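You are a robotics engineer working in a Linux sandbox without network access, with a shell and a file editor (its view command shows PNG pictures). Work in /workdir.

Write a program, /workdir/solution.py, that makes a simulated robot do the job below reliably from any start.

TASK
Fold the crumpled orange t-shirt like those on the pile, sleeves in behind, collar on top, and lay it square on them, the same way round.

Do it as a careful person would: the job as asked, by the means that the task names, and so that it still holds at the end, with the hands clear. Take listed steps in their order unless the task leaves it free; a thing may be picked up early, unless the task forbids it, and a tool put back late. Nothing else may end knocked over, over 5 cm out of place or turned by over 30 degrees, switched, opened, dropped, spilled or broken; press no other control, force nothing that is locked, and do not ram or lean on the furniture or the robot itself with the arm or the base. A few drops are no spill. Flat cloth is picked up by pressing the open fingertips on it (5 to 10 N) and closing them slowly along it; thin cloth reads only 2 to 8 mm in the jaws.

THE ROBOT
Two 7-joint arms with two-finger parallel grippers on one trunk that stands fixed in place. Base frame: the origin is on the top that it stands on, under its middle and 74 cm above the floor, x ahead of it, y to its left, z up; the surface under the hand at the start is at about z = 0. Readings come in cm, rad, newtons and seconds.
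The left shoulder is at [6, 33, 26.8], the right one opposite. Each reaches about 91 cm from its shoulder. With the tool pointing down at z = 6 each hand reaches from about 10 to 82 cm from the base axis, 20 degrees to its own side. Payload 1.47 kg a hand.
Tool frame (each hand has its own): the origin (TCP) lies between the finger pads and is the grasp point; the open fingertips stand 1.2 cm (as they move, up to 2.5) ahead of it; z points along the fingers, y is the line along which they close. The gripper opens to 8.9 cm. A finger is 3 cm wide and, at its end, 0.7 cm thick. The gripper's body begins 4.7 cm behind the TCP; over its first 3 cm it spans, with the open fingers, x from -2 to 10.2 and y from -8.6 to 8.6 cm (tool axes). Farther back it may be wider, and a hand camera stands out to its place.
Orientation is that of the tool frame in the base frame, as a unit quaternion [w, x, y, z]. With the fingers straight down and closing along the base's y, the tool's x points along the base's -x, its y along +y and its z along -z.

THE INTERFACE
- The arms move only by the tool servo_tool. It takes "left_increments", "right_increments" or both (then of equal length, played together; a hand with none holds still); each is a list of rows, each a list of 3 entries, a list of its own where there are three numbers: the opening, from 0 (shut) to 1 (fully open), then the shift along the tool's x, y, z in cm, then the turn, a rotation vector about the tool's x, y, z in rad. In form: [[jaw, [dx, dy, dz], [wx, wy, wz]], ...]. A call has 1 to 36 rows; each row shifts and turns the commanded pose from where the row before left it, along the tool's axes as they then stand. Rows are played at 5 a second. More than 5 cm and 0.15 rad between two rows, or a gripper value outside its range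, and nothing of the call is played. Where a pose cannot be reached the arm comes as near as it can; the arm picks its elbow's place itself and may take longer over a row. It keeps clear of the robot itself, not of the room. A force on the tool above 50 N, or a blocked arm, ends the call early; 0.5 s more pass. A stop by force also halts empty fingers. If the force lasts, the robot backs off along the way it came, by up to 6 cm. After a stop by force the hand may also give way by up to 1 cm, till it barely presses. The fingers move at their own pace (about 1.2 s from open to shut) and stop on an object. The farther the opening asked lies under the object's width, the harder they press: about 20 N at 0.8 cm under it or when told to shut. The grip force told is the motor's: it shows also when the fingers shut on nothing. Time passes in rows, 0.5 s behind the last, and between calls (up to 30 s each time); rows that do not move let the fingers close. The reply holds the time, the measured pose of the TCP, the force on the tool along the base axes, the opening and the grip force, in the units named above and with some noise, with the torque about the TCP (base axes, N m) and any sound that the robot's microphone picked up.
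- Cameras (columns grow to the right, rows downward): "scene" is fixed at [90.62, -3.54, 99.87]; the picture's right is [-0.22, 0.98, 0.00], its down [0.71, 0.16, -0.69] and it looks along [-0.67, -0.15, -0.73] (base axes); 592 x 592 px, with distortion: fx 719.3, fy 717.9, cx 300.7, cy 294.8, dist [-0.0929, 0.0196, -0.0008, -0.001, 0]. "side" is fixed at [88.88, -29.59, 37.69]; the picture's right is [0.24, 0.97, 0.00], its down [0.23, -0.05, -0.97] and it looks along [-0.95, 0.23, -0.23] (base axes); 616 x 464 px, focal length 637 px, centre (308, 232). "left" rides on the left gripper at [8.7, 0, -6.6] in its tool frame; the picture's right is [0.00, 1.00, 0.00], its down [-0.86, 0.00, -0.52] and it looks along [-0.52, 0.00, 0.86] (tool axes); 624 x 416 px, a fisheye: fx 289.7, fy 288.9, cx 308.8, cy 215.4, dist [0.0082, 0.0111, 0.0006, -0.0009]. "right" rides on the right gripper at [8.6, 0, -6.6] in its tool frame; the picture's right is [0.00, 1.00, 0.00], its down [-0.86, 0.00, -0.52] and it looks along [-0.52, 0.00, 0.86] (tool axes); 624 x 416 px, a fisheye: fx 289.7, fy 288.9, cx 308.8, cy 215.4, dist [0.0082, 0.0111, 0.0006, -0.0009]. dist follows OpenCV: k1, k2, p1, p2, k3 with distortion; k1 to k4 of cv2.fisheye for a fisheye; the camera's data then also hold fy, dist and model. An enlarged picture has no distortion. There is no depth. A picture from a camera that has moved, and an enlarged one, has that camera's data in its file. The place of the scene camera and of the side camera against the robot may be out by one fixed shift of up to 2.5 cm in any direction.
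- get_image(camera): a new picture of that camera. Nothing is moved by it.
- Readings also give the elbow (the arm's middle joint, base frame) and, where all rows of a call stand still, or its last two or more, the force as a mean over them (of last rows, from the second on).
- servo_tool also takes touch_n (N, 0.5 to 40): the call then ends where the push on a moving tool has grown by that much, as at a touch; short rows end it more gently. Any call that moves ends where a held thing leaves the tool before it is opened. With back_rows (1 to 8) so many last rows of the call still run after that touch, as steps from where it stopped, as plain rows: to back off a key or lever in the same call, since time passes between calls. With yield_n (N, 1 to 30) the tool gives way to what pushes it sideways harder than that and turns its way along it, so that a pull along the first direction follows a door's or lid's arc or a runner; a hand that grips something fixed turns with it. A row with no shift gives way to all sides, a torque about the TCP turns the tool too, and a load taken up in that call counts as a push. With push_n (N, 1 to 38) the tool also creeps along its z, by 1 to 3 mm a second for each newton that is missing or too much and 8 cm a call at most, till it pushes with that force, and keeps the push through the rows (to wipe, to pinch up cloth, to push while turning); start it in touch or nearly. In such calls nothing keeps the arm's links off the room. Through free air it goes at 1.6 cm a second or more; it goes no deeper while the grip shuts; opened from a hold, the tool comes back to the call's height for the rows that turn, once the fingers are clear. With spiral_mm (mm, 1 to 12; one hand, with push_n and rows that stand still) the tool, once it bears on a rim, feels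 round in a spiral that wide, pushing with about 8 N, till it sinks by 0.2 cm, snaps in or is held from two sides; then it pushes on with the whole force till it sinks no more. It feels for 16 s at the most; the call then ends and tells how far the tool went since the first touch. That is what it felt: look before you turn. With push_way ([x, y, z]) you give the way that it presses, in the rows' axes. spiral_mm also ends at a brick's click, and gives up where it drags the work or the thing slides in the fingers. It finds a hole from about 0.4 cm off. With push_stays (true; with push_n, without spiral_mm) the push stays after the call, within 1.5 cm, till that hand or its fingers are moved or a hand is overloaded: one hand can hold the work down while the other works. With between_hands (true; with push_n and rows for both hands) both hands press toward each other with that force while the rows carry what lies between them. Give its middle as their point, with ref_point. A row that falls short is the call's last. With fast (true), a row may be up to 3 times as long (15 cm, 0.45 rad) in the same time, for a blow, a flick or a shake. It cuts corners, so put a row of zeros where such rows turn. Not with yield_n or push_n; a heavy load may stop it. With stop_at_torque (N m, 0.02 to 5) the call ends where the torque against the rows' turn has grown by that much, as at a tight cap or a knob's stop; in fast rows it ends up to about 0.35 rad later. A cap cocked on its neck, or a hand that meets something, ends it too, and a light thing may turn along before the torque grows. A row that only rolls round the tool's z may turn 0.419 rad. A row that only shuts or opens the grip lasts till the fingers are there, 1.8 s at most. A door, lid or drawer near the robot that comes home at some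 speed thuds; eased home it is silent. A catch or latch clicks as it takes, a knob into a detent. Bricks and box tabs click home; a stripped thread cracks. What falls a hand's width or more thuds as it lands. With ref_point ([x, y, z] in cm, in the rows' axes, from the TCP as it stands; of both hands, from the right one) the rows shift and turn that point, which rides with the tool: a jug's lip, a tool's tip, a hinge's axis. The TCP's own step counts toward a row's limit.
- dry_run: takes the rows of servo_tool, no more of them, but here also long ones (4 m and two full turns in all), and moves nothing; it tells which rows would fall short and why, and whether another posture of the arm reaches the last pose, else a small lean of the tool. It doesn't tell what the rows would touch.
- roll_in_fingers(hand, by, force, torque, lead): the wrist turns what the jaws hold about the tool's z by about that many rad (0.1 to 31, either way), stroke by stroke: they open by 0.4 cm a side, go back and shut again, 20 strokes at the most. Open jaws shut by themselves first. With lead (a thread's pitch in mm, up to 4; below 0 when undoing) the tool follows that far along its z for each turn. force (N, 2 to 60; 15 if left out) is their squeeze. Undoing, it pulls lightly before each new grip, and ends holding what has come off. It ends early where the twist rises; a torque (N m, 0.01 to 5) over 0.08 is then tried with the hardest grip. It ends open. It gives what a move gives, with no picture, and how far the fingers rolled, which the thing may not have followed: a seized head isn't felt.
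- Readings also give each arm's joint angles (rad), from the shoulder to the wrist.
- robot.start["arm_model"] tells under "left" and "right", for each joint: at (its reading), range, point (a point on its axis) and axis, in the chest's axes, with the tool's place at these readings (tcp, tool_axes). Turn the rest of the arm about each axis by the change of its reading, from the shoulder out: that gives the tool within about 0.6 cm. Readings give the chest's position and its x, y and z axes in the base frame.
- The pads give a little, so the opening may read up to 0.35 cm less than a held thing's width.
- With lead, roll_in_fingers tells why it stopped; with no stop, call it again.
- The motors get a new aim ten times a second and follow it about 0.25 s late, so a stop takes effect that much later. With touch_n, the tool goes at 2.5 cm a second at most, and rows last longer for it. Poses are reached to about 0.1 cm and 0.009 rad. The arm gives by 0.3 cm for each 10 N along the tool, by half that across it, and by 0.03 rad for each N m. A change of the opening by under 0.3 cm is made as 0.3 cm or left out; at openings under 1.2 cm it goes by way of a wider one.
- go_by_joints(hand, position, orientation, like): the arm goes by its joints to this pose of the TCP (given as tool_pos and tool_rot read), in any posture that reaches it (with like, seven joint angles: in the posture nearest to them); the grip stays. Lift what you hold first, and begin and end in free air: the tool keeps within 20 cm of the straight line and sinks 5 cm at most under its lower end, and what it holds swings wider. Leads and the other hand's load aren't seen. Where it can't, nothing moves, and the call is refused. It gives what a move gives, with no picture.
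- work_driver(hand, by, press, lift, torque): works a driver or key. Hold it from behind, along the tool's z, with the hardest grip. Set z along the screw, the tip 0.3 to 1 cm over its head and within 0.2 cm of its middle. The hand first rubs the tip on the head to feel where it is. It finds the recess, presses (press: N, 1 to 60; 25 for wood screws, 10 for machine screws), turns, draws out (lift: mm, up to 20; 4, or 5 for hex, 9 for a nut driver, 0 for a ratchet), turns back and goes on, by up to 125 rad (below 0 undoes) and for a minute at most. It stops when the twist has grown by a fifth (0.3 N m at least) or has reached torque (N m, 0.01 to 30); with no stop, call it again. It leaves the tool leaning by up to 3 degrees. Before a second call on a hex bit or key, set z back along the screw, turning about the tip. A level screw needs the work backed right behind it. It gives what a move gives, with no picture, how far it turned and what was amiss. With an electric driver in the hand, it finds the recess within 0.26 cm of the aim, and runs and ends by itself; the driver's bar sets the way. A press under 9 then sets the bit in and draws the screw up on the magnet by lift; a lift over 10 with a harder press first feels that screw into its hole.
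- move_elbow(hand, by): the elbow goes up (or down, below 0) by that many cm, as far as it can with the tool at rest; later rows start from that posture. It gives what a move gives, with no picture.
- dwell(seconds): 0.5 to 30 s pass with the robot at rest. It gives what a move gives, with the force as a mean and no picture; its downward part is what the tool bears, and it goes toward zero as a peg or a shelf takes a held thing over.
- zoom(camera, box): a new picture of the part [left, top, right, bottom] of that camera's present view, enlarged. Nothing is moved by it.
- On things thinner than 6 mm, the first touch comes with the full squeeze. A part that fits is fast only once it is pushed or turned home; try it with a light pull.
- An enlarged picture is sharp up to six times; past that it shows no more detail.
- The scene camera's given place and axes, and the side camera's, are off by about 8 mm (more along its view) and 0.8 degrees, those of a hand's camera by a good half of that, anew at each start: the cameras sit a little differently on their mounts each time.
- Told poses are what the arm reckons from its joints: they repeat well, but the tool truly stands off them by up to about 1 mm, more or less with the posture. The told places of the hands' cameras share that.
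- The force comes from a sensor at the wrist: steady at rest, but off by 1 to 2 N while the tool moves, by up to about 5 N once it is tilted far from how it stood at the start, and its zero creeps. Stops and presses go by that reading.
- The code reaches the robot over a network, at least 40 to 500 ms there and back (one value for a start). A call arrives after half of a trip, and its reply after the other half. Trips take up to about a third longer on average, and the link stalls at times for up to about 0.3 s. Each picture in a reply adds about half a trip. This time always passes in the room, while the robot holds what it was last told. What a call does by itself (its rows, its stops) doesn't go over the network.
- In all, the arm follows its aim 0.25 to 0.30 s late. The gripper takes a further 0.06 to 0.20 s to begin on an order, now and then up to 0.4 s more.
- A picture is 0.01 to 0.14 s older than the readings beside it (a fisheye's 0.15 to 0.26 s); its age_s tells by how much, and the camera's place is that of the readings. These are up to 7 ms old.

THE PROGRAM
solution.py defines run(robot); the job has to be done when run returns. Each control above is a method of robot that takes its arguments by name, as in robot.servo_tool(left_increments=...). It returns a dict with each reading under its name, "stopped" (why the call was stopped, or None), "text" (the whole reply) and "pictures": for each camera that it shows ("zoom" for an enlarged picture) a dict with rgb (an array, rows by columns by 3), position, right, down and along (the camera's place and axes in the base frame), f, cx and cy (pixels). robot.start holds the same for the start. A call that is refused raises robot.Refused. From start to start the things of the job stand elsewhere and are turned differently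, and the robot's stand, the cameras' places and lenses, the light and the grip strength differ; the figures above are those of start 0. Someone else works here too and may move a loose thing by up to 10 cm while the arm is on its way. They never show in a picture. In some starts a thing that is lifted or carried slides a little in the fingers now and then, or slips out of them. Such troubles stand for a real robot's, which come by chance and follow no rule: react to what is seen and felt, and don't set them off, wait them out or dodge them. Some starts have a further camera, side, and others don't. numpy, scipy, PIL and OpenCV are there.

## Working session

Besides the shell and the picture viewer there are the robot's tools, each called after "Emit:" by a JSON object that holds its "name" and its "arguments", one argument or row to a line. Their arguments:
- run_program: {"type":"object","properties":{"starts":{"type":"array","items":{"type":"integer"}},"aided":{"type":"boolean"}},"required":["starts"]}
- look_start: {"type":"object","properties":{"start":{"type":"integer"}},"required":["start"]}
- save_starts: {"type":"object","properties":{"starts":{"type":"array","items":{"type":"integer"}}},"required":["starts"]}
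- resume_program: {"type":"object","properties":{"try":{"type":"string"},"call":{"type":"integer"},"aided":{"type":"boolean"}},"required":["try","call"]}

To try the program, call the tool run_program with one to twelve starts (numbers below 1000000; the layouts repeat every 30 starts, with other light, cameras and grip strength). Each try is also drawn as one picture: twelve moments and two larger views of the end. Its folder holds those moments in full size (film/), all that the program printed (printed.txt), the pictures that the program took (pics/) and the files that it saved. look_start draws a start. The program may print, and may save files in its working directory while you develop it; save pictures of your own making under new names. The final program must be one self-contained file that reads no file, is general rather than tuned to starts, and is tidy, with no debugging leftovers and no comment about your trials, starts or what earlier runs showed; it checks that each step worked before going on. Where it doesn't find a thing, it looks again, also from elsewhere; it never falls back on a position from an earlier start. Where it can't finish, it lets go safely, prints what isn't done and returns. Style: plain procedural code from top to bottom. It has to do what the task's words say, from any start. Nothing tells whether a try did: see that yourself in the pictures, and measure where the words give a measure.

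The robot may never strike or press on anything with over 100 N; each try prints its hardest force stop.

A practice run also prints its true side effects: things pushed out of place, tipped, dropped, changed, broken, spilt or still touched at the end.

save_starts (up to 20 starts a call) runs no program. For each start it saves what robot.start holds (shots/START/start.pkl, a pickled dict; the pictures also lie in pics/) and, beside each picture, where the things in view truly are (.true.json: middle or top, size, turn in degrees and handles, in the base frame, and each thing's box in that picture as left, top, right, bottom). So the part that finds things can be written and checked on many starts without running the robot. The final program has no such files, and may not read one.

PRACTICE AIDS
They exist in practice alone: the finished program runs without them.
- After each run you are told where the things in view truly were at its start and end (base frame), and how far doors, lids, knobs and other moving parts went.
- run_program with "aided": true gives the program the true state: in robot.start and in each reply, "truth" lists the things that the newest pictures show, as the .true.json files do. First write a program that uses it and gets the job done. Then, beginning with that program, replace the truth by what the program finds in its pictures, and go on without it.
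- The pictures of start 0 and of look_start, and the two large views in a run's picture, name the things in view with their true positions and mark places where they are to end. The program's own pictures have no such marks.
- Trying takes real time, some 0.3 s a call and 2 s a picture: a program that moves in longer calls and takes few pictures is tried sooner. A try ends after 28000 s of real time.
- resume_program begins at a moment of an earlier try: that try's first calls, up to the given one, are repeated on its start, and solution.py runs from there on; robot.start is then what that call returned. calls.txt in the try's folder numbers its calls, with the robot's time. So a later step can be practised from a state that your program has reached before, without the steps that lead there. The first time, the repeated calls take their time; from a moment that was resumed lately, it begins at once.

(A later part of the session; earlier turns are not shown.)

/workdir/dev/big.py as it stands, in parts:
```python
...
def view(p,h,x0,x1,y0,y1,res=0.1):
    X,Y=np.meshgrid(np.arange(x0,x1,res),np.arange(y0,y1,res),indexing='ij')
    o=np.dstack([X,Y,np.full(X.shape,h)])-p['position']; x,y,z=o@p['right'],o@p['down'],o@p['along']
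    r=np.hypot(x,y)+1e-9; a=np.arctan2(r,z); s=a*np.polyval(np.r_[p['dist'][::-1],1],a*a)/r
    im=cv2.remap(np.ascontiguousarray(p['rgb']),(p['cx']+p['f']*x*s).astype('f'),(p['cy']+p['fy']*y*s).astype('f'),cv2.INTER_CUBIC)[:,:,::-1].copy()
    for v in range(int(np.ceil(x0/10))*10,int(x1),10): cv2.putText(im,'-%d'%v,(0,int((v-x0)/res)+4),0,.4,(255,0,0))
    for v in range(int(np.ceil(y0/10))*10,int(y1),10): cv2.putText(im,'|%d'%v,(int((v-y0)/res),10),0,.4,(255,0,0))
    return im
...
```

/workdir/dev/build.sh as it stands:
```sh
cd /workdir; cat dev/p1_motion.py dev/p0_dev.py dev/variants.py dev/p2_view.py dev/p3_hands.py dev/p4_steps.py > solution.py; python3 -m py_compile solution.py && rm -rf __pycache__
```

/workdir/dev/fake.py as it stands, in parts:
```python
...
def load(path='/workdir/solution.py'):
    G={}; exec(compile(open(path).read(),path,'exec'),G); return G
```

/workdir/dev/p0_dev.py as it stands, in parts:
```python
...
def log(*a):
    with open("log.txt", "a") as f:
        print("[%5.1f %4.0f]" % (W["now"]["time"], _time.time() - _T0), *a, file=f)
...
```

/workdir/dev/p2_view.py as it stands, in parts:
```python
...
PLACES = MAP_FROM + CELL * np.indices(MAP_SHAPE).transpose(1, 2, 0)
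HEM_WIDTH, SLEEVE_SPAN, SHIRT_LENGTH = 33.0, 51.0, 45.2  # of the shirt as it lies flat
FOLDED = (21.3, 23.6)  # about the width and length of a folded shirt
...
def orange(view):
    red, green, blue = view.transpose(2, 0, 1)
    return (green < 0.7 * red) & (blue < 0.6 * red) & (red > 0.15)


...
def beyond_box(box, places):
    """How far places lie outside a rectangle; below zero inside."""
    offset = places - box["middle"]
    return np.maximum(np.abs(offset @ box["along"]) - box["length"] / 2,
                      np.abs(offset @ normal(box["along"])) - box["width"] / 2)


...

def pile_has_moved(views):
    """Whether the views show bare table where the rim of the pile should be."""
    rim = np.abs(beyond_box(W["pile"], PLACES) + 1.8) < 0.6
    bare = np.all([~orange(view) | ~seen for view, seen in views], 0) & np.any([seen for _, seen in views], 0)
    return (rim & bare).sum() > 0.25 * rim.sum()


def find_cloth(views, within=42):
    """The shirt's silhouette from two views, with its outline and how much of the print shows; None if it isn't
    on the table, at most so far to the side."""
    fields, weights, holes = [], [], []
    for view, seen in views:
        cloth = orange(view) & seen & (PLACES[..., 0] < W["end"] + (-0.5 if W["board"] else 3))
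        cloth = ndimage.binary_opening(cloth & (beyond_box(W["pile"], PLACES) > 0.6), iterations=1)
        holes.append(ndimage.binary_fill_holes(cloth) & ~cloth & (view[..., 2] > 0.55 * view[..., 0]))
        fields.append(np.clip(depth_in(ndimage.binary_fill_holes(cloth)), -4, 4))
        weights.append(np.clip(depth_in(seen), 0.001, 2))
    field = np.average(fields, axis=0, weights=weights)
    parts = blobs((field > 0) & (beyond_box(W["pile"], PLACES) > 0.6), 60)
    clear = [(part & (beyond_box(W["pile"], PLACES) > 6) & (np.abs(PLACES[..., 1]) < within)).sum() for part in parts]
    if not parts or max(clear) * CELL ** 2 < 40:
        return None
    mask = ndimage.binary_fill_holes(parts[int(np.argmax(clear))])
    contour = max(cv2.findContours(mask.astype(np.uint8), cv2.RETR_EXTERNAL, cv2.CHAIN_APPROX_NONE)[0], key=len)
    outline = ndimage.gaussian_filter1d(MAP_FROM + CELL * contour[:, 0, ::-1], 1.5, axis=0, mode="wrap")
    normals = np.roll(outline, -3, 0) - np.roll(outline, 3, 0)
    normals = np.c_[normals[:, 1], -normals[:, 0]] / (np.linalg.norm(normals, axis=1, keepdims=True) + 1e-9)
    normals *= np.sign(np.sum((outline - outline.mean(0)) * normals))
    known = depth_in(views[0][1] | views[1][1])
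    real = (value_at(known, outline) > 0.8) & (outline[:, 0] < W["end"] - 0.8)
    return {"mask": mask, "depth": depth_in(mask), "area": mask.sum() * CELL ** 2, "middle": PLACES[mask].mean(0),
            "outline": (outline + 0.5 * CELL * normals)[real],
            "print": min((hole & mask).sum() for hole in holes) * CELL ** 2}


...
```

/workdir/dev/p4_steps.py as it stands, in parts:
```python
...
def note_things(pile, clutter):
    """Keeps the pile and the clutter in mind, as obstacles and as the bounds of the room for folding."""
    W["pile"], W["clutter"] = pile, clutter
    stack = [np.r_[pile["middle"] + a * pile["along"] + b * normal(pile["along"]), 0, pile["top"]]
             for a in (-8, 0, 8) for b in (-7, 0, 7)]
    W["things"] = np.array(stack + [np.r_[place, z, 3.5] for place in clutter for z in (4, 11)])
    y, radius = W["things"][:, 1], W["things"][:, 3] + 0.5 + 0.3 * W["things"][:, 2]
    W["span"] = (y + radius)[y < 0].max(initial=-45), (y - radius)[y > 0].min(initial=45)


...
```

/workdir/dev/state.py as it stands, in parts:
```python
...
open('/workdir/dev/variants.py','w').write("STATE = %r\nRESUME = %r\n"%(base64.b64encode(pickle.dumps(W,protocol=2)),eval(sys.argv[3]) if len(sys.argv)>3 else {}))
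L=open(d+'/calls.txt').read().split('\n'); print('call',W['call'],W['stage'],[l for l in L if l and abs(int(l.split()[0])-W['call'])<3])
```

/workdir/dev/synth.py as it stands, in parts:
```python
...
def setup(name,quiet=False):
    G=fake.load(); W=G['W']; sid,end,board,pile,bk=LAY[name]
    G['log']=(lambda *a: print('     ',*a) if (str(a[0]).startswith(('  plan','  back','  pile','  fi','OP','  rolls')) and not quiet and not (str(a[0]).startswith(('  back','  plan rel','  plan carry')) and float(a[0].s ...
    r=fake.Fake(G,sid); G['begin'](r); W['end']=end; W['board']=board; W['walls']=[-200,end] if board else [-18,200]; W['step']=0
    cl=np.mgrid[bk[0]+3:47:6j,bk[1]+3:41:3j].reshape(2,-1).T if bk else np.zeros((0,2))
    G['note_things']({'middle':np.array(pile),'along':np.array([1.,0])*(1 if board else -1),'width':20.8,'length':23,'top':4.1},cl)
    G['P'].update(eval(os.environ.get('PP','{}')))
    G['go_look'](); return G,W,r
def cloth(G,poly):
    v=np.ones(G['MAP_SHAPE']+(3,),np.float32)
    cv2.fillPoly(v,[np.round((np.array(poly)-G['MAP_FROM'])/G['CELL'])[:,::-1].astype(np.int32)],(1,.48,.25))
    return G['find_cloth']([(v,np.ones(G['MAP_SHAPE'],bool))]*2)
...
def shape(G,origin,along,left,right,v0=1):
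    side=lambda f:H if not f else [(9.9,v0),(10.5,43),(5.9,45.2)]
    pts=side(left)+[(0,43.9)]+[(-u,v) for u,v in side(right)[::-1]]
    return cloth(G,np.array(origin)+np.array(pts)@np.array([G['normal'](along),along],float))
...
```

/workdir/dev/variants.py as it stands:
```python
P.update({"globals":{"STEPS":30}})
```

```bash
cd /workdir; python3 - <<'E'
import re
p='dev/p2_view.py'; s=open(p).read()
old=s[s.index('def pile_has_moved'):s.index('def find_cloth')]
new='''def pile_has_moved(views):
    """Whether much less of the pile's rim shows where it should be than did since its place was noted."""
    rim = np.abs(beyond_box(W["pile"], PLACES) + 1.8) < 0.6
    share = np.any([orange(view) & seen for view, seen in views], 0)[rim].mean()
    W["rim_seen"] = max(W["rim_seen"], share)
    return share < W["rim_seen"] - 0.25


'''
s=s.replace(old,new).replace("HEM_WIDTH, SLEEVE_SPAN, SHIRT_LENGTH = 33.0, 51.0, 45.2","HEM_WIDTH, SLEEVE_SPAN = 33.0, 51.0")
open(p,'w').write(s)
p='dev/p4_steps.py'; s=open(p).read()
s=s.replace('''    W["pile"], W["clutter"] = pile, clutter
''','''    W.update(pile=pile, clutter=clutter, rim_seen=0)
''')
open(p,'w').write(s)
E
cat > dev/whole.py <<'E'
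"""The whole program on the stand-in, with scripted cloth shapes."""
import sys,os,time,numpy as np
sys.path.insert(0,'/workdir/dev'); import synth
for name in sys.argv[2:] or synth.LAY:
    G,W,r=synth.setup(name,quiet=True); print(name); mode=sys.argv[1]
    lines=[]
    G['log']=lambda *a: print('     ',*a) if str(a[0]).startswith(('OP','  square','  neat','  packet','  half','  place')) else None
    path=G['long_path'](); al=G['collar_side']()*G['heading'](path[2][3]); o=np.array(path[2][:2])-3.0*al
    blob=synth.cloth(G,[(25,-12),(22,0),(27,10),(38,12),(42,2),(36,-10)])
    long=synth.cloth(G,[(30,-30),(26,-10),(28,16),(36,14),(41,-2),(38,-25)])
    seq=[blob,long,synth.shape(G,o,al,0,0),synth.shape(G,o,al,1,0),synth.shape(G,o,al,1,1),synth.shape(G,o,al,1,1,21.2),None]
    if 'b' in mode: seq+=[long,synth.shape(G,o,al,0,0),synth.shape(G,o,al,1,0),synth.shape(G,o,al,1,1),synth.shape(G,o,al,1,1,21.2),None]
    st={'k':-1}
    def lfs():
        st['k']+=1; G['go_look'](); print('  look',st['k'],W['stage'],'t %.0f'%W['now']['time'],'miss %.1f'%getattr(r,'worst',0),W['pile']['middle'].round(1)); r.worst=0; return seq[st['k']]
    G['look_for_shirt']=lfs; G['top_view']=lambda *a:None; G['find_cloth']=lambda *a: seq[st['k']]; G['print_shows']=lambda:False
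    def lap(near):
        G['look_down_on'](near)
        p=dict(W['pile']); on=seq[st['k']] is None
        p['top']=4.1+3*on; p['mark']=p['middle']+(-4.1+(2 if on else 0)+(9 if on and 'b' in mode and st['k']==6 else 0))*p['along']
        p['rough']={k:p[k] for k in('middle','along','width','length')}; p['mask']=G['beyond_box'](p,G['PLACES'])<0
        return p
    G['look_at_pile']=lap
    G['begin']=lambda r:None; G['survey']=lambda:True; G['dev_setup']=lambda r:False
    t=time.time(); G['run'](r); print('  cpu %.0f'%(time.time()-t), W['pile']['middle'].round(1))
E
sh dev/build.sh; timeout 550 python3 dev/whole.py b A32 B58
```

```text
A32
  look 0 open t 8 miss 0.0 [30.7 32.1]
      OP draw_out
  look 1 open t 26 miss 0.0 [30.7 32.1]
      OP corners
  look 2 open t 44 miss 0.0 [30.7 32.1]
  look 3 one side t 60 miss 0.1 [30.7 32.1]
  look 4 both sides t 76 miss 0.0 [30.7 32.1]
        half [[[-4.0, 11.0, -1.0], [-4.0, 13.0, 14.0], [-4.0, 16.0, 13.0], [-4.0, 36.0, 12.0], [-4.0, 47.0, 9.0], [-4.0, 49.0, 7.0]], [[356.0, 27.0, -2.0], [356.0, 26.0, -17.0], [356.0, 19.0, -5.0], [356.0, 34.0, -15.0], [356.0, 44.0, -12.0], [356.0, 48.0, -6.0]]]
  look 5 halved t 92 miss 0.0 [30.7 32.1]
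        packet? out 0.4
        place [[[266.0, 1.0, 13.0], [266.0, -11.0, 14.0], [266.0, 10.0, 14.0], [270.0, 52.0, 15.0]], [[86.0, 0.0, 1.0], [86.0, -12.0, 2.0], [86.0, 9.0, -16.0], [90.0, 32.0, -30.0]]]
  look 6 on pile t 126 miss 0.9 [30.7 32.1]Traceback (most recent call last):
  File "/workdir/dev/whole.py", line 25, in <module>
    t=time.time(); G['run'](r); print('  cpu %.0f'%(time.time()-t), W['pile']['middle'].round(1))
                   ~~~~~~~~^^^
  File "/workdir/solution.py", line 1528, in run
    undone = fold_and_stack() if survey() else "the pile of folded shirts was not found"
             ~~~~~~~~~~~~~~^^
  File "/workdir/solution.py", line 1516, in fold_and_stack
    elif check_pile(steps_left):
         ~~~~~~~~~~^^^^^^^^^^^^
  File "/workdir/solution.py", line 1452, in check_pile
    neat = lies_neatly(seen, pile)
  File "/workdir/solution.py", line 1434, in lies_neatly
    if not is_square(seen, pile):
           ~~~~~~~~~^^^^^^^^^^^^
  File "/workdir/solution.py", line 1427, in is_square
    seen and log("  square? growth %.1f %.1f fill %.2f out %.1f" % (seen["length"] - pile["length"], seen["width"] - pile["width"], seen["fill"], sticks_out(seen["mask"], seen)))  #DEV
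                                                                                                                                    ~~~~^^^^^^^^
KeyError: 'fill'
```

```bash
cd /workdir; sed -i "s/p=dict(W\['pile'\]); on=/p=dict(W['pile'],fill=0.9); on=/" dev/whole.py; (timeout 250 python3 dev/whole.py b A32 > /tmp/o1 2>&1 &  timeout 250 python3 dev/whole.py b B58 > /tmp/o2 2>&1; wait); cut -c1-200 /tmp/o1 | tail -22; cut -c1-200 /tmp/o2
```

```text
  look 5 halved t 92 miss 0.0 [30.7 32.1]
        packet? out 0.4
        place [[[266.0, 1.0, 13.0], [266.0, -11.0, 14.0], [266.0, 10.0, 14.0], [270.0, 52.0, 15.0]], [[86.0, 0.0, 1.0], [86.0, -12.0, 2.0], [86.0, 9.0, -16.0], [90.0, 32.0, -30.0]]]
  look 6 on pile t 126 miss 0.9 [30.7 32.1]
        square? growth 0.0 0.0 fill 0.90 out 0.0
        neat? edges [0. 0.] mark [11.  0.] rise 3.0 turn 0
      OP draw_out
  look 7 on pile t 153 miss 0.0 [30.7 32.1]
        packet? out 3.6
      OP corners
  look 8 open t 175 miss 0.0 [30.7 32.1]
  look 9 one side t 192 miss 0.0 [30.7 32.1]
  look 10 both sides t 207 miss 0.0 [30.7 32.1]
        half [[[-4.0, 11.0, -1.0], [-4.0, 13.0, 14.0], [-4.0, 16.0, 13.0], [-4.0, 36.0, 12.0], [-4.0, 47.0, 9.0], [-4.0, 49.0, 7.0]], [[356.0, 27.0, -2.0], [356.0, 26.0, -17.0], [356.0, 19.0, -5.0], [
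  look 11 halved t 224 miss 0.0 [30.7 32.1]
        packet? out 0.4
        place [[[266.0, 1.0, 13.0], [266.0, -11.0, 14.0], [266.0, 10.0, 14.0], [270.0, 52.0, 15.0]], [[86.0, 0.0, 1.0], [86.0, -12.0, 2.0], [86.0, 9.0, -16.0], [90.0, 32.0, -30.0]]]
  look 12 on pile t 257 miss 0.9 [30.7 32.1]
        square? growth 0.0 0.0 fill 0.90 out 0.0
        neat? edges [0. 0.] mark [2. 0.] rise 3.0 turn 0
The shirt lies folded on the pile.
  cpu 83 [30.7 32.1]
B58
  look 0 open t 9 miss 0.0 [  9.3 -52.1]
      OP draw_out
  look 1 open t 27 miss 0.0 [  9.3 -52.1]
      OP corners
  look 2 open t 46 miss 0.0 [  9.3 -52.1]
  look 3 one side t 62 miss 0.0 [  9.3 -52.1]
  look 4 both sides t 79 miss 0.0 [  9.3 -52.1]
        half [[[0.0, -8.0, 0.0], [0.0, -8.0, 14.0], [0.0, -13.0, 15.0], [0.0, -25.0, 9.0], [0.0, -30.0, 1.0], [0.0, -18.0, 1.0]], [[360.0, -8.0, 0.0], [360.0, -8.0, -14.0], [360.0, -13.0, -16.0], [360
  look 5 halved t 95 miss 0.0 [  9.3 -52.1]
        packet? out 0.2
        place [[[90.0, 0.0, 10.0], [90.0, 12.0, 10.0], [90.0, -5.0, 12.0], [90.0, -37.0, 36.0]], [[90.0, -0.0, -21.0], [90.0, 12.0, -21.0], [90.0, -5.0, -20.0], [90.0, -30.0, -46.0]]]
  look 6 on pile t 165 miss 0.0 [ 31. -33.]
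        square? growth 0.0 0.0 fill 0.90 out 0.0
        neat? edges [0. 0.] mark [11.  0.] rise 3.0 turn 0
        square? growth 0.0 0.0 fill 0.90 out 0.0
      OP draw_out
  look 7 on pile t 229 miss 0.0 [  9.3 -54.6]
        packet? out 3.6
      OP corners
  look 8 open t 252 miss 0.0 [  9.3 -54.6]
  look 9 one side t 266 miss 0.0 [  9.3 -54.6]
  look 10 both sides t 280 miss 0.0 [  9.3 -54.6]
        half [[[0.0, -7.0, 0.0], [0.0, -7.0, 14.0], [0.0, -10.0, 15.0], [0.0, -25.0, 9.0], [0.0, -30.0, 5.0], [0.0, -18.0, 2.0]], [[360.0, -7.0, 0.0], [360.0, -7.0, -14.0], [360.0, -12.0, -10.0], [360
  look 11 halved t 296 miss 0.0 [  9.3 -54.6]
        packet? out 0.2
        place [[[90.0, 0.0, 11.0], [90.0, 22.0, 11.0], [90.0, -5.0, 11.0], [90.0, -37.0, 36.0]], [[90.0, -0.0, -21.0], [90.0, 22.0, -21.0], [90.0, -5.0, -21.0], [90.0, -29.0, -46.0]]]
  look 12 on pile t 366 miss 0.0 [ 31. -33.]
        square? growth 0.0 0.0 fill 0.90 out 0.0
        neat? edges [0. 0.] mark [2. 0.] rise 3.0 turn 0
        square? growth 0.0 0.0 fill 0.90 out 0.0
The shirt lies folded on the pile.
  cpu 38 [  9.3 -54.6]
```

```bash
cd /workdir; echo 'P.update({"globals":{"STEPS":25}})' > dev/variants.py; sh dev/build.sh; grep -n "^STATE" solution.py; for f in p1_motion p2_view p3_hands p4_steps; do cp dev/$f.py dev/${f%_*}_043.py; done
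```

```text
347:STATE = None
```

Emit:
{"name": "run_program", "arguments": {
  "starts": [30,32,35,37,38,39,41,43,45,46,47,49]
}}

```text
start 30: the program ran to its end; ended at 735 s after 331 calls; force stops 0; side effects: none; picture: runs/043_start30/film.png
truly, at the start (base frame, cm): orange t-shirt middle [22.5, -9.4, 2.6], its own corners (two of the hem, then the upper outer ends) [[28.0, -7.0, 0.6], [25.4, -11.7, 0.2], [21.5, -6.1, 0.1], [22.9, -24.0, 0.7]], the middle of its top edge [18.6, -13.3, 0.2], 21% lying open; folded orange t-shirt middle [30.7, 32.1, 3.1], turned 91.0 degrees; folded orange t-shirt middle [31.0, 31.7, 1.0], turned 89.0 degrees
truly, at the end (base frame, cm): orange t-shirt middle [28.7, -1.5, 0.6], its own corners (two of the hem, then the upper outer ends) [[4.7, -18.3, 0.3], [10.5, 13.8, 0.6], [35.6, 15.1, 0.1], [39.7, -25.0, 0.1]], the middle of its top edge [50.1, -1.9, 0.4], 86% lying open
Not done: the shirt is not folded and on the pile.

start 32: the program ran to its end; ended at 514 s after 214 calls; force stops 0; side effects: none; picture: runs/043_start32/film.png
truly, at the start (base frame, cm): orange t-shirt middle [29.8, -11.2, 2.6], its own corners (two of the hem, then the upper outer ends) [[35.6, -10.0, 0.6], [32.2, -14.1, 0.2], [29.5, -7.8, 0.1], [27.2, -25.6, 0.7]], the middle of its top edge [25.1, -14.3, 0.2], 20% lying open; folded orange t-shirt middle [30.7, 32.1, 3.1], turned 91.0 degrees; folded orange t-shirt middle [31.0, 31.7, 1.0], turned 89.0 degrees
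truly, at the end (base frame, cm): orange t-shirt middle [31.4, 32.0, 5.8], its own corners (two of the hem, then the upper outer ends) [[20.6, 22.5, 3.9], [23.4, 36.1, 4.9], [23.7, 36.0, 5.9], [29.4, 34.6, 6.3]], the middle of its top edge [19.2, 30.2, 3.9], 28% lying open
Not done: the shirt lies on the pile, but not neatly.

start 35: the program ran to its end; ended at 783 s after 310 calls; force stops 0; side effects: none; picture: runs/043_start35/film.png
truly, at the start (base frame, cm): orange t-shirt middle [15.2, -11.1, 2.6], its own corners (two of the hem, then the upper outer ends) [[9.2, -11.9, 0.6], [13.0, -8.1, 0.2], [15.3, -14.6, 0.1], [18.7, 3.1, 0.7]], the middle of its top edge [20.0, -8.4, 0.2], 21% lying open
truly, at the end (base frame, cm): orange t-shirt middle [3.1, -59.5, 5.7], its own corners (two of the hem, then the upper outer ends) [[13.1, -49.2, 4.7], [13.2, -64.7, 5.0], [4.7, -64.1, 6.8], [4.1, -53.8, 5.1]], the middle of its top edge [14.6, -59.7, 4.4], 26% lying open
Not done: the shirt lies on the pile, but not neatly.

start 37: the program ran to its end; ended at 778 s after 306 calls; force stops 0; side effects: none; picture: runs/043_start37/film.png
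truly, at the start (base frame, cm): orange t-shirt middle [19.5, -8.8, 2.6], its own corners (two of the hem, then the upper outer ends) [[25.3, -7.3, 0.6], [22.1, -11.6, 0.2], [19.0, -5.4, 0.1], [17.7, -23.3, 0.7]], the middle of its top edge [15.1, -12.1, 0.2], 20% lying open
truly, at the end (base frame, cm): orange t-shirt middle [29.2, -6.8, 0.7], its own corners (two of the hem, then the upper outer ends) [[4.9, -17.9, 0.3], [7.2, 1.4, 2.3], [38.7, -0.2, 3.0], [38.4, -29.5, 0.6]], the middle of its top edge [51.0, -6.0, 0.2], 70% lying open
Not done: the shirt is not folded and on the pile.

start 38: the program ran to its end; ended at 612 s after 220 calls; force stops 0; side effects: none; picture: runs/043_start38/film.png
truly, at the start (base frame, cm): orange t-shirt middle [21.6, -4.4, 2.6], its own corners (two of the hem, then the upper outer ends) [[27.4, -2.7, 0.6], [24.2, -7.1, 0.2], [21.1, -0.9, 0.1], [20.0, -18.9, 0.7]], the middle of its top edge [17.2, -7.7, 0.2], 20% lying open
truly, at the end (base frame, cm): orange t-shirt middle [31.0, 32.5, 5.4], its own corners (two of the hem, then the upper outer ends) [[22.8, 25.4, 4.9], [23.9, 43.3, 1.2], [23.0, 33.8, 5.5], [30.5, 29.9, 4.6]], the middle of its top edge [17.8, 30.2, 2.9], 31% lying open
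Not done: the shirt lies on the pile, but not neatly.

start 39: the program ran to its end; ended at 515 s after 207 calls; force stops 0; side effects: none; picture: runs/043_start39/film.png
truly, at the start (base frame, cm): orange t-shirt middle [25.0, -15.3, 2.6], its own corners (two of the hem, then the upper outer ends) [[19.8, -18.3, 0.6], [21.8, -13.3, 0.2], [26.3, -18.6, 0.1], [23.1, -0.9, 0.7]], the middle of its top edge [28.5, -11.1, 0.2], 21% lying open; folded orange t-shirt middle [14.3, -57.1, 3.1], turned -89.0 degrees; folded orange t-shirt middle [14.0, -56.7, 1.0], turned -91.0 degrees
truly, at the end (base frame, cm): orange t-shirt middle [12.6, -56.3, 5.7], its own corners (two of the hem, then the upper outer ends) [[24.7, -50.8, 5.3], [23.4, -65.8, 4.8], [16.4, -56.0, 6.1], [13.3, -52.1, 5.5]], the middle of its top edge [24.4, -54.9, 4.8], 26% lying open
The shirt lies folded on the pile.

start 41: the program ran to its end; ended at 982 s after 421 calls; force stops 0; side effects: none; picture: runs/043_start41/film.png
truly, at the start (base frame, cm): orange t-shirt middle [20.0, -7.3, 2.6], its own corners (two of the hem, then the upper outer ends) [[14.5, -9.7, 0.6], [17.1, -5.0, 0.2], [21.0, -10.6, 0.1], [19.7, 7.3, 0.7]], the middle of its top edge [23.9, -3.4, 0.2], 20% lying open; folded orange t-shirt middle [9.2, -52.1, 3.1], turned -89.0 degrees; folded orange t-shirt middle [8.9, -51.7, 1.0], turned -91.0 degrees
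truly, at the end (base frame, cm): orange t-shirt middle [9.1, -55.0, 5.9], its own corners (two of the hem, then the upper outer ends) [[19.3, -48.9, 4.8], [18.0, -63.4, 5.1], [9.7, -62.4, 6.0], [13.1, -53.8, 4.9]], the middle of its top edge [20.2, -53.2, 4.5], 27% lying open
The shirt lies folded on the pile.

start 43: the program ran to its end; ended at 848 s after 331 calls; force stops 0; side effects: none; picture: runs/043_start43/film.png
truly, at the start (base frame, cm): orange t-shirt middle [19.2, -3.0, 2.6], its own corners (two of the hem, then the upper outer ends) [[24.8, -0.9, 0.6], [21.9, -5.5, 0.2], [18.3, 0.4, 0.1], [18.6, -17.6, 0.7]], the middle of its top edge [15.0, -6.6, 0.2], 20% lying open; folded orange t-shirt middle [30.7, 42.1, 3.1], turned 91.0 degrees; folded orange t-shirt middle [31.0, 41.7, 1.0], turned 89.0 degrees
truly, at the end (base frame, cm): orange t-shirt middle [30.4, 0.1, 0.8], its own corners (two of the hem, then the upper outer ends) [[7.5, -3.5, 0.6], [4.9, 4.7, 0.9], [36.2, 4.0, 1.2], [44.8, -0.4, 1.5]], the middle of its top edge [52.0, 3.0, 0.3], 54% lying open
Not done: the shirt is not folded and on the pile.

start 45: the program ran to its end; ended at 298 s after 137 calls; force stops 0; side effects: none; picture: runs/043_start45/film.png
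truly, at the start (base frame, cm): orange t-shirt middle [18.7, 1.5, 2.6], its own corners (two of the hem, then the upper outer ends) [[23.3, 5.4, 0.6], [22.2, 0.1, 0.2], [16.8, 4.4, 0.1], [23.2, -12.4, 0.7]], the middle of its top edge [16.0, -3.3, 0.2], 20% lying open; folded orange t-shirt middle [30.7, 42.1, 3.1], turned 91.0 degrees; folded orange t-shirt middle [31.0, 41.7, 1.0], turned 89.0 degrees
truly, at the end (base frame, cm): orange t-shirt middle [30.8, 41.6, 5.7], its own corners (two of the hem, then the upper outer ends) [[21.3, 38.1, 5.0], [22.2, 50.9, 4.5], [24.6, 43.9, 5.1], [28.0, 43.9, 4.8]], the middle of its top edge [18.8, 40.0, 3.9], 29% lying open
The shirt lies folded on the pile.

start 46: the program ran to its end; ended at 514 s after 252 calls; force stops 0; side effects: none; picture: runs/043_start46/film.png
truly, at the start (base frame, cm): orange t-shirt middle [20.9, -5.1, 2.6], its own corners (two of the hem, then the upper outer ends) [[25.1, -0.7, 0.6], [24.6, -6.1, 0.2], [18.7, -2.4, 0.1], [26.9, -18.4, 0.7]], the middle of its top edge [18.8, -10.2, 0.2], 21% lying open; folded orange t-shirt middle [30.7, 42.1, 3.1], turned 91.0 degrees; folded orange t-shirt middle [31.0, 41.7, 1.0], turned 89.0 degrees
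truly, at the end (base frame, cm): orange t-shirt middle [32.5, 42.4, 5.9], its own corners (two of the hem, then the upper outer ends) [[20.4, 35.8, 5.0], [22.8, 46.5, 4.8], [30.2, 42.6, 4.6], [33.9, 39.9, 4.7]], the middle of its top edge [20.4, 43.8, 4.5], 27% lying open
The shirt lies folded on the pile.

start 47: the program ran to its end; ended at 770 s after 350 calls; force stops 0; side effects: none; picture: runs/043_start47/film.png
truly, at the start (base frame, cm): orange t-shirt middle [20.9, -12.8, 2.6], its own corners (two of the hem, then the upper outer ends) [[15.0, -13.9, 0.6], [18.6, -9.9, 0.2], [21.1, -16.3, 0.1], [23.8, 1.5, 0.7]], the middle of its top edge [25.6, -9.9, 0.2], 20% lying open; folded orange t-shirt middle [9.3, -52.1, 3.1], turned -89.0 degrees
truly, at the end (base frame, cm): orange t-shirt middle [9.2, -55.1, 5.7], its own corners (two of the hem, then the upper outer ends) [[21.0, -43.7, 4.0], [19.5, -59.6, 5.4], [13.1, -59.5, 6.6], [12.2, -58.1, 4.7]], the middle of its top edge [20.5, -54.7, 4.7], 27% lying open
Not done: the shirt lies on the pile, but not neatly.

start 49: the program ran to its end; ended at 655 s after 241 calls; force stops 0; side effects: none; picture: runs/043_start49/film.png
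truly, at the start (base frame, cm): orange t-shirt middle [14.7, -5.6, 2.6], its own corners (two of the hem, then the upper outer ends) [[9.3, -8.1, 0.6], [11.7, -3.3, 0.2], [15.8, -8.9, 0.1], [14.0, 9.0, 0.7]], the middle of its top edge [18.6, -1.6, 0.2], 20% lying open; folded orange t-shirt middle [14.3, -52.1, 3.1], turned -89.0 degrees; folded orange t-shirt middle [14.0, -51.7, 1.0], turned -91.0 degrees
truly, at the end (base frame, cm): orange t-shirt middle [14.2, -54.5, 5.9], its own corners (two of the hem, then the upper outer ends) [[23.5, -48.6, 4.8], [20.4, -60.9, 4.3], [22.5, -56.2, 6.5], [15.1, -46.9, 4.9]], the middle of its top edge [26.5, -52.4, 3.8], 28% lying open
The shirt lies folded on the pile.
```

```bash
cd /workdir; cat dev/rows.py; cat dev/bk.py; cat dev/sum.py
```

```text
"""One row of kept pictures per try: rows.py RUN scale [starts...]"""
import sys,glob,cv2,numpy as np
run=sys.argv[1]; sc=float(sys.argv[2]); only=[int(a) for a in sys.argv[3:]]; rows=[]
num=lambda d:int(d.split('start')[-1].split('_')[0])
for d in sorted(glob.glob(f'/workdir/runs/{run}_*'),key=num):
    if only and num(d) not in only: continue
    fs=sorted(glob.glob(d+'/v*.png')); fs=[f for f in fs if 'face' not in f]
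    ps=[f for f in fs if 'pile' in f]; fs=[f for f in fs if f not in ps]+(ps[-1:] if len(ps)>1 and fs and ps[-1]>fs[-1] else [])
    ims=[]
    for f in fs:
        im=cv2.imread(f); im=cv2.copyMakeBorder(im,0,250-im.shape[0],0,290-im.shape[1],0)[:,15:275]
        im=cv2.resize(im,None,fx=sc,fy=sc,interpolation=cv2.INTER_AREA); cv2.putText(im,'%d %s'%(num(d),f.split('/')[-1][1:-4]),(2,11),0,0.42,(255,0,0),1); ims.append(im)
    n=int(2000/(260*sc))
    rows+=[np.hstack(ims[i:i+n]) for i in range(0,len(ims),n)]
w=max(r.shape[1] for r in rows)
cv2.imwrite('/workdir/dev/a.png',np.vstack([cv2.copyMakeBorder(r,0,0,0,w-r.shape[1],0) for r in rows]))
"""bk.py RUN [starts]: enlarged flat, one side, strip, halved and pile pictures -> dev/a.png"""
import sys,glob,cv2,numpy as np,json,re,os
sys.path.insert(0,'/workdir/dev'); from big import view; from cam import load
rows=[]; S=float(os.environ.get('S',0.16)); FROM=int(os.environ.get('FROM',0))
num=lambda d:int(d.split('start')[-1].split('_')[0])
for d in sorted(glob.glob('/workdir/runs/'+sys.argv[1]+'*'),key=num):
    if sys.argv[2:] and str(num(d)) not in sys.argv[2:]: continue
    L=open(d+'/log.txt').read(); st=re.findall(r'LOOK \d+ (\w+) area',L)
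    if 'one_side' not in st: continue
    allp=[(f,load(f)) for f in sorted(glob.glob(d+'/pics/*_left.png')+glob.glob(d+'/pics/*_right.png')) if '/000_' not in f]
    ps=[p for f,p in allp if 'left' in f[-9:] and abs(p['position'][1]-15)<2 and p['position'][2]>50 and abs(p['position'][0]-30)<2][1:]
    k=len(st)-1-st[::-1].index('one_side'); idx=list(range(k-1,min(len(st),k+3)))[FROM:]
    ims=[view(ps[i],1.2,3,59,*((-29,27) if i-k<0 else (-29,20) if i-k<1 else (-20,16)),S) for i in idx]
    if 'on pile' in L:
        pl=re.findall(r"\] pile \{'middle': (\[[^\]]*\])",L.split('on pile')[0]); c=np.array(eval(pl[-1]))
        last=max(i for i,(f,p) in enumerate(allp) if p is ps[-1])
        after=[p for f,p in allp[last+2:] if p["position"][2]>40]
        for p in after[:1]: ims.append(view(p,6,c[0]-28,c[0]+28,c[1]-20,c[1]+20,S))
        if c[1]<0 and after[2:]:
            c=json.load(open('/workdir/dev/piles.json'))[str(num(d)%30)] or [4.3,-55]
            ims.append(view(after[-1],6,c[0]-28,c[0]+28,c[1]-22,c[1]+18,S))
    im=np.hstack([i[:int(56/S)-1] for i in ims]); cv2.putText(im,str(num(d)),(40,40),0,.8,(255,0,0),2); rows.append(im)
w=max(r.shape[1] for r in rows)
cv2.imwrite('/workdir/dev/a.png',np.vstack([np.pad(r,((0,0),(0,w-r.shape[1]),(0,0))) for r in rows]))
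import sys,re,glob,ast,numpy as np
run=sys.argv[1]; starts=sys.argv[2:]
def tr(l):
    m=re.search(r"\{'own_corners.*\}",l)
    if not m: return ""
    t=ast.literal_eval(m.group(0))
    return " ".join("%s(%d,%d,%d)"%(n,*np.round(c)) for n,c in zip(["H0","H1","S1","S0"],t['own_corners']))+" N(%d,%d,%d)"%tuple(np.round(t['neck']))
for d in sorted(glob.glob('/workdir/runs/%s_start*'%run),key=lambda s:int(s.split('start')[1].split('_')[0])):
    s=d.split('start')[1]
    if starts and s not in starts: continue
    print("==",s,end='')
    for l in open(d+'/log.txt'):
        b=l[l.index(']')+2:].rstrip() if ']' in l else ''
        if b.startswith('LOOK'):
            m=re.search(r"LOOK (\d+) (\w+) area (\d+) print (\d+)",l)
            print("\n L%s %s a%s p%s"%m.groups(),tr(l),end='')
        elif b.startswith('OP'): print(' >'+b[3:],end='')
        elif b.startswith('stretched'): print(" w%.1f"%float(b.split()[1]),end='')
        elif b.startswith('face'): print(' face',[int(float(x)) for x in re.findall(r'\(([\d.]+)\)',b.split(']')[0])],end='')
        elif b.startswith('  hems'): print(' hem',re.findall(r'\(np.float64\(([\d.]+)\), \[',b)[:1],end='')
        elif '!!' in l and 'changed by as much' not in l: print(" !!"+b.split('!!')[1][:60],end='')
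    print()
```

```bash
cd /workdir; for s in 30 32 35 37 38 39 41 43 45 46 47 49; do echo "== $s"; grep -E "LOOK|^.{13}OP|packet\?|square\?|neat\?|MOVED" runs/043_start$s/log.txt | python3 -c "
import sys,re
out=[]
for l in sys.stdin:
    l=l[l.index(']')+1:].strip()
    if l.startswith('LOOK'):
        t=l.split(); out.append('|%s %s'%(t[1],{'open':'','one_side':'S1','both_sides':'S2','halved':'H','on_pile':'P'}[t[2]]))
    elif l.startswith('OP'): out.append(l.split()[1][:4])
    else: out.append('('+l+')')
print(' '.join(out))"; done
```

```text
== 30
|2  draw |3  draw |4  corn |5  corn |6  draw |7  corn |8  corn |9  hem |12  |13 S1 |14 S2 |15 H (packet? out 0.7) |17 P (packet? out 0.9) |19 P draw |21 P (packet? out 2.0) draw |22  corn |23  corn |24  corn |25  corn |26  corn |27  draw |28  corn |29  corn |30  hem turn |33  hem
== 32
|2  draw |3  draw |4  draw |5  corn |6  corn |7  corn |8  corn |9  corn |10  draw |11  corn |12  corn |13  hem |16  |17 S1 |18 S2 |19 H (packet? out 0.6) |21 P
== 35
|2  draw |3  draw |4  draw |5  corn |6  corn |7  corn |8  corn |9  hem turn |12  hem |15  hem |18  corn |19  hem |20  corn |21  corn |22  hem |25  |26 S1 |27 S2 |28 H (packet? out 0.3) |32 P (square? growth 0.2 0.1 fill 0.90 out 0.8) (neat? edges [0.6 0.6] mark [ 1.8 -1. ] rise 3.4 turn 2) (square? growth 0.2 3.1 fill 0.88 out 1.1)
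== 37
|2  draw |3  draw |4  corn |5  corn |6  corn |7  corn |8  hem turn |11  hem |14  |15 S1 |16 S2 draw |17  draw |18  corn |19  corn |20  corn |21  corn |22  corn |23  draw |24  corn |25  corn |26  corn |27  corn |28  hem turn |31  hem |34 
== 38
|2  draw |3  draw |4  corn |5  corn |6  hem turn |9  hem |12  hem |15  corn |16  hem turn |19  hem corn |20  hem |23  |24 S1 |25 S2 |26 H (packet? out 0.6) |28 P (square? growth -0.6 4.3 fill 0.87 out 0.9)
== 39
|2  draw |3  draw |4  corn |5  corn |6  corn |7  corn |8  hem |11  |12 S1 |13 S2 |14 H (packet? out 0.6) |18 P (square? growth 0.7 0.8 fill 0.86 out 1.2) (neat? edges [0.8 0.7] mark [ 0.4 -0.2] rise 3.6 turn 2) (square? growth 0.5 0.6 fill 0.89 out 0.8)
== 41
|2  draw |3  draw |4  draw |5  corn |6  corn |7  hem turn |10  hem |13  hem |16  |17 S1 |18 S2 |19 H (packet? out 0.4) |23 P (square? growth -0.3 1.2 fill 0.82 out 2.1) (square? growth -0.0 0.9 fill 0.82 out 1.5) draw |27 P (packet? out 1.8) draw |28  draw |29  corn |30  corn |31  corn |32  hem |35  |36 S1 |37 S1 |38 S2 |39 H (packet? out 0.3) |43 P (square? growth -0.1 -0.2 fill 0.91 out 0.5) (neat? edges [ 0.2 -0.1] mark [ 1.9 -0.2] rise 3.6 turn 1) (square? growth -0.0 -0.2 fill 0.91 out 0.6)
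== 43
|2  draw |3  draw |4  corn |5  corn |6  corn |7  hem turn |10  hem |13  |14 S1 |15 S2 |16 S2 |17 H (packet? out 0.5) |19 P (packet? out 0.6) |21 P draw |23 P (packet? out 3.1) draw |24  corn |25  corn |26  corn |27  corn |28  corn |29  hem turn |32  hem |35  |36 S1 |37 S2
== 45
|2  draw |3  draw |4  corn |5  hem turn |8  hem |11  |12 S1 |13 S2 |14 H (packet? out 0.3) |16 P (square? growth 1.0 2.2 fill 0.87 out 1.2) (neat? edges [0.5 1.2] mark [2.5 0.7] rise 3.5 turn 3)
== 46
|2  draw |3  draw |4  corn |5  corn |6  corn |7  hem |10  hem |13  corn |14  hem |17  hem |20  hem |23  corn |24  hem |27  |28 S1 |29 S2 |30 H (packet? out 0.8) |32 P (square? growth 0.5 0.5 fill 0.90 out 0.4) (neat? edges [0.7 0.6] mark [ 0.2 -1.7] rise 3.8 turn 0)
== 47
|2  draw |3  draw |4  corn |5  hem turn |8  hem |11  |12 S1 |13 S2 |14 H (packet? out 0.5) |18 P (square? growth -0.3 2.4 fill 0.86 out 1.1) (neat? edges [1.1 1.3] mark [ 1.1 -1.3] rise 3.6 turn 5) (square? growth -0.3 2.8 fill 0.86 out 1.3) draw |22 P (packet? out 2.7) draw |23  corn |24  corn |25  hem |28  |29 S1 |30 S2 |31 H (packet? out 0.3) |35 P (square? growth 0.2 1.4 fill 0.86 out 1.5) (square? growth 0.3 1.4 fill 0.87 out 1.5)
== 49
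|2  draw |3  draw |4  corn |5  draw |6  corn |7  corn |8  corn |9  corn |10  hem turn |13  hem |16  |17 S1 |18 S2 |19 H (packet? out 0.3) |23 P (square? growth 0.5 -0.5 fill 0.91 out 0.6) (neat? edges [0.4 0. ] mark [ 3.2 -0.3] rise 4.0 turn 6) (square? growth 0.5 -0.7 fill 0.92 out 0.5)
```

```bash
cd /workdir; cat dev/big.py; cat > dev/piles.py <<'E'
"""piles.py RUN: the packet before each placing and the pile after it."""
import sys,glob,cv2,numpy as np,re,os
sys.path.insert(0,'/workdir/dev'); from big import view; from cam import load
num=lambda d:int(d.split('start')[-1].split('_')[0]); ims=[]; S=float(os.environ.get('S',0.11))
for d in sorted(glob.glob('/workdir/runs/'+sys.argv[1]+'*'),key=num):
    if sys.argv[2:] and str(num(d)) not in sys.argv[2:]: continue
    calls=[l for l in open(d+'/calls.txt')]
    L=open(d+'/log.txt').read().split('\n')
    allp=[(int(os.path.basename(f).split('_')[0]),f) for f in sorted(glob.glob(d+'/pics/*_left.png')+glob.glob(d+'/pics/*_right.png')) if '/000_' not in f]
    pile=None
    for i,l in enumerate(L):
        m=re.search(r"\] pile \{'middle': (\[[^\]]*\])",l)
        if m: pile=np.array(eval(m.group(1)))
        m=re.search(r"LOOK (\d+) on_pile area 0 print 0 call (\d+)",l)
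        if m:
            n=int(m.group(2)); after=[f for k,f in allp if k>n+1][:2]
            for f in after[:1]:
                im=view(load(f),6,pile[0]-17,pile[0]+17,pile[1]-17,pile[1]+17,S)
                px=lambda p:(int((p[1]-pile[1]+17)/S),int((p[0]-pile[0]+17)/S))
                cv2.rectangle(im,px(pile-[11.3,10.2]),px(pile+[11.3,10.2]),(255,0,0),1)
                cv2.putText(im,'%d L%s'%(num(d),m.group(1)),(5,20),0,.6,(255,0,0),2); ims.append(im)
n=5
while len(ims)%n: ims.append(ims[0]*0)
cv2.imwrite('/workdir/dev/a.png',np.vstack([np.hstack([j[:ims[0].shape[0]-1,:ims[0].shape[1]-1] for j in ims[i:i+n]]) for i in range(0,len(ims),n)]))
E
python3 dev/piles.py 043
```

```text
"""big.py TRY n1 n2 ... : enlarged top views of hand pictures (numbers in pics/) -> dev/a.png"""
import sys,glob,cv2,numpy as np
sys.path.insert(0,'/workdir/dev'); from cam import load
def view(p,h,x0,x1,y0,y1,res=0.1):
    X,Y=np.meshgrid(np.arange(x0,x1,res),np.arange(y0,y1,res),indexing='ij')
    o=np.dstack([X,Y,np.full(X.shape,h)])-p['position']; x,y,z=o@p['right'],o@p['down'],o@p['along']
    r=np.hypot(x,y)+1e-9; a=np.arctan2(r,z); s=a*np.polyval(np.r_[p['dist'][::-1],1],a*a)/r
    im=cv2.remap(np.ascontiguousarray(p['rgb']),(p['cx']+p['f']*x*s).astype('f'),(p['cy']+p['fy']*y*s).astype('f'),cv2.INTER_CUBIC)[:,:,::-1].copy()
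    for v in range(int(np.ceil(x0/10))*10,int(x1),10): cv2.putText(im,'-%d'%v,(0,int((v-x0)/res)+4),0,.4,(255,0,0))
    for v in range(int(np.ceil(y0/10))*10,int(y1),10): cv2.putText(im,'|%d'%v,(int((v-y0)/res),10),0,.4,(255,0,0))
    return im
if __name__=='__main__':
    d='/workdir/runs/'+sys.argv[1]
    cv2.imwrite('/workdir/dev/a.png',np.hstack([view(load(glob.glob(f'{d}/pics/{int(n):03d}_*.png')[0]),1.5,4,58,-28,18) for n in sys.argv[2:]]))
```

View /workdir/dev/a.png

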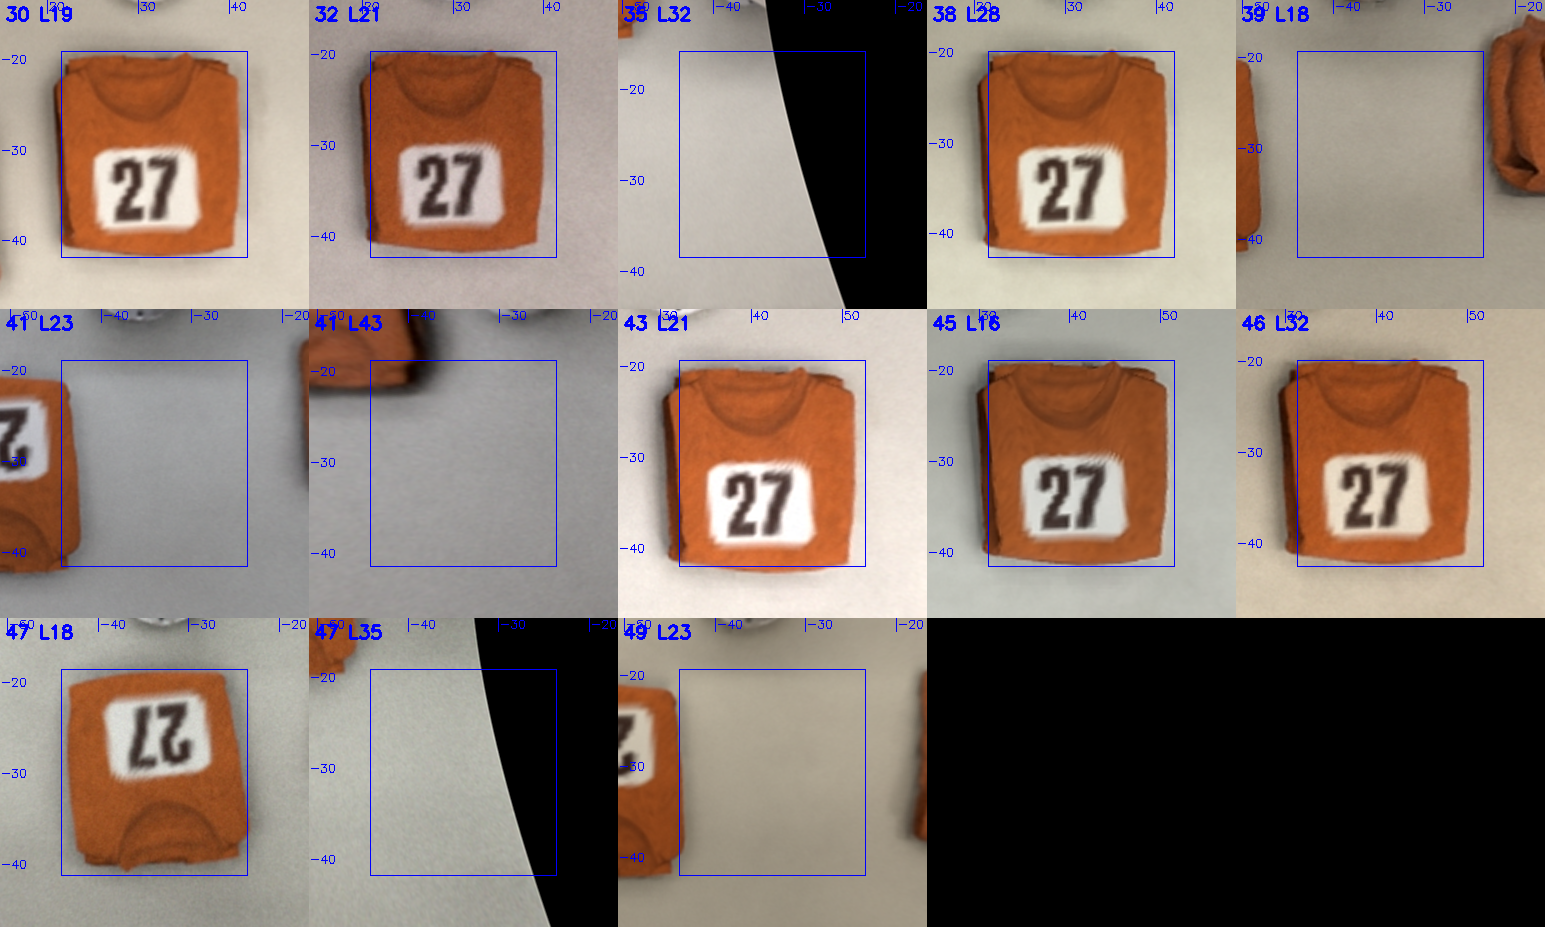

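```bash
cd /workdir; sed -n 1,25p runs/043_start45/calls.txt | cut -c1-120; tail -8 runs/043_start45/calls.txt | cut -c1-120; ls runs/043_start45/pics | grep png | tr '\n' ' '; grep LOOK runs/043_start45/log.txt | cut -c1-70
```

```text
1 1.9 s servo_tool
2 3.7 s servo_tool
3 5.1 s servo_tool
4 6.8 s go_by_joints
5 8.8 s go_by_joints
6 9.0 s get_image
7 9.3 s get_image
8 12.3 s servo_tool
9 13.5 s dwell
10 13.7 s get_image
11 15.8 s servo_tool
12 16.9 s dwell
13 17.1 s get_image
14 18.9 s servo_tool
15 19.1 s get_image
16 19.4 s get_image
17 24.1 s servo_tool
18 25.4 s servo_tool
19 26.8 s servo_tool
20 34.9 s servo_tool
21 39.6 s servo_tool
22 44.0 s servo_tool
23 46.8 s servo_tool
24 49.9 s servo_tool
25 50.0 s get_image
130 286.8 s get_image
131 289.8 s servo_tool
132 290.9 s dwell
133 291.2 s get_image
134 293.4 s servo_tool
135 294.6 s dwell
136 294.8 s get_image
137 297.5 s servo_tool
000_left.png 000_right.png 000_scene.png 000_side.png 007_left.png 008_right.png 012_left.png 015_left.png 018_left.png 019_right.png 032_left.png 033_right.png 045_left.png 046_right.png 060_left.png 061_right.png 071_left.png 072_right.png 079_left.png 080_right.png 090_left.png 091_right.png 098_left.png 100_right.png 111_left.png 112_right.png 122_left.png 123_right.png 134_left.png 135_right.png 138_left.png 142_left.png 144_left.png 145_right.png 159_left.png 160_right.png 163_left.png 167_left.png [ 18.9   33] LOOK 2 open area 359 print 11 call 16 {'middle': [18.59, 
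[ 49.9  378] LOOK 3 open area 482 print 0 call 26 {'middle': [30.99, -
[ 72.6  593] LOOK 4 open area 684 print 0 call 36 {'middle': [33.41, -
[104.8 1193] LOOK 5 open area 963 print 0 call 47 {'middle': [31.52, -
[135.8 1567] LOOK 8 open area 742 print 0 call 62 {'middle': [32.0, -7
[169.4 1918] LOOK 11 open area 1676 print 0 call 78 {'middle': [29.47,
[190.8 2047] LOOK 12 one_side area 1315 print 0 call 88 {'middle': [29
[212.6 2203] LOOK 13 both_sides area 945 print 0 call 98 {'middle': [2
[238.3 2421] LOOK 14 halved area 471 print 0 call 108 {'middle': [41.1
[286.4 2730] LOOK 16 on_pile area 0 print 0 call 130 {} None
```

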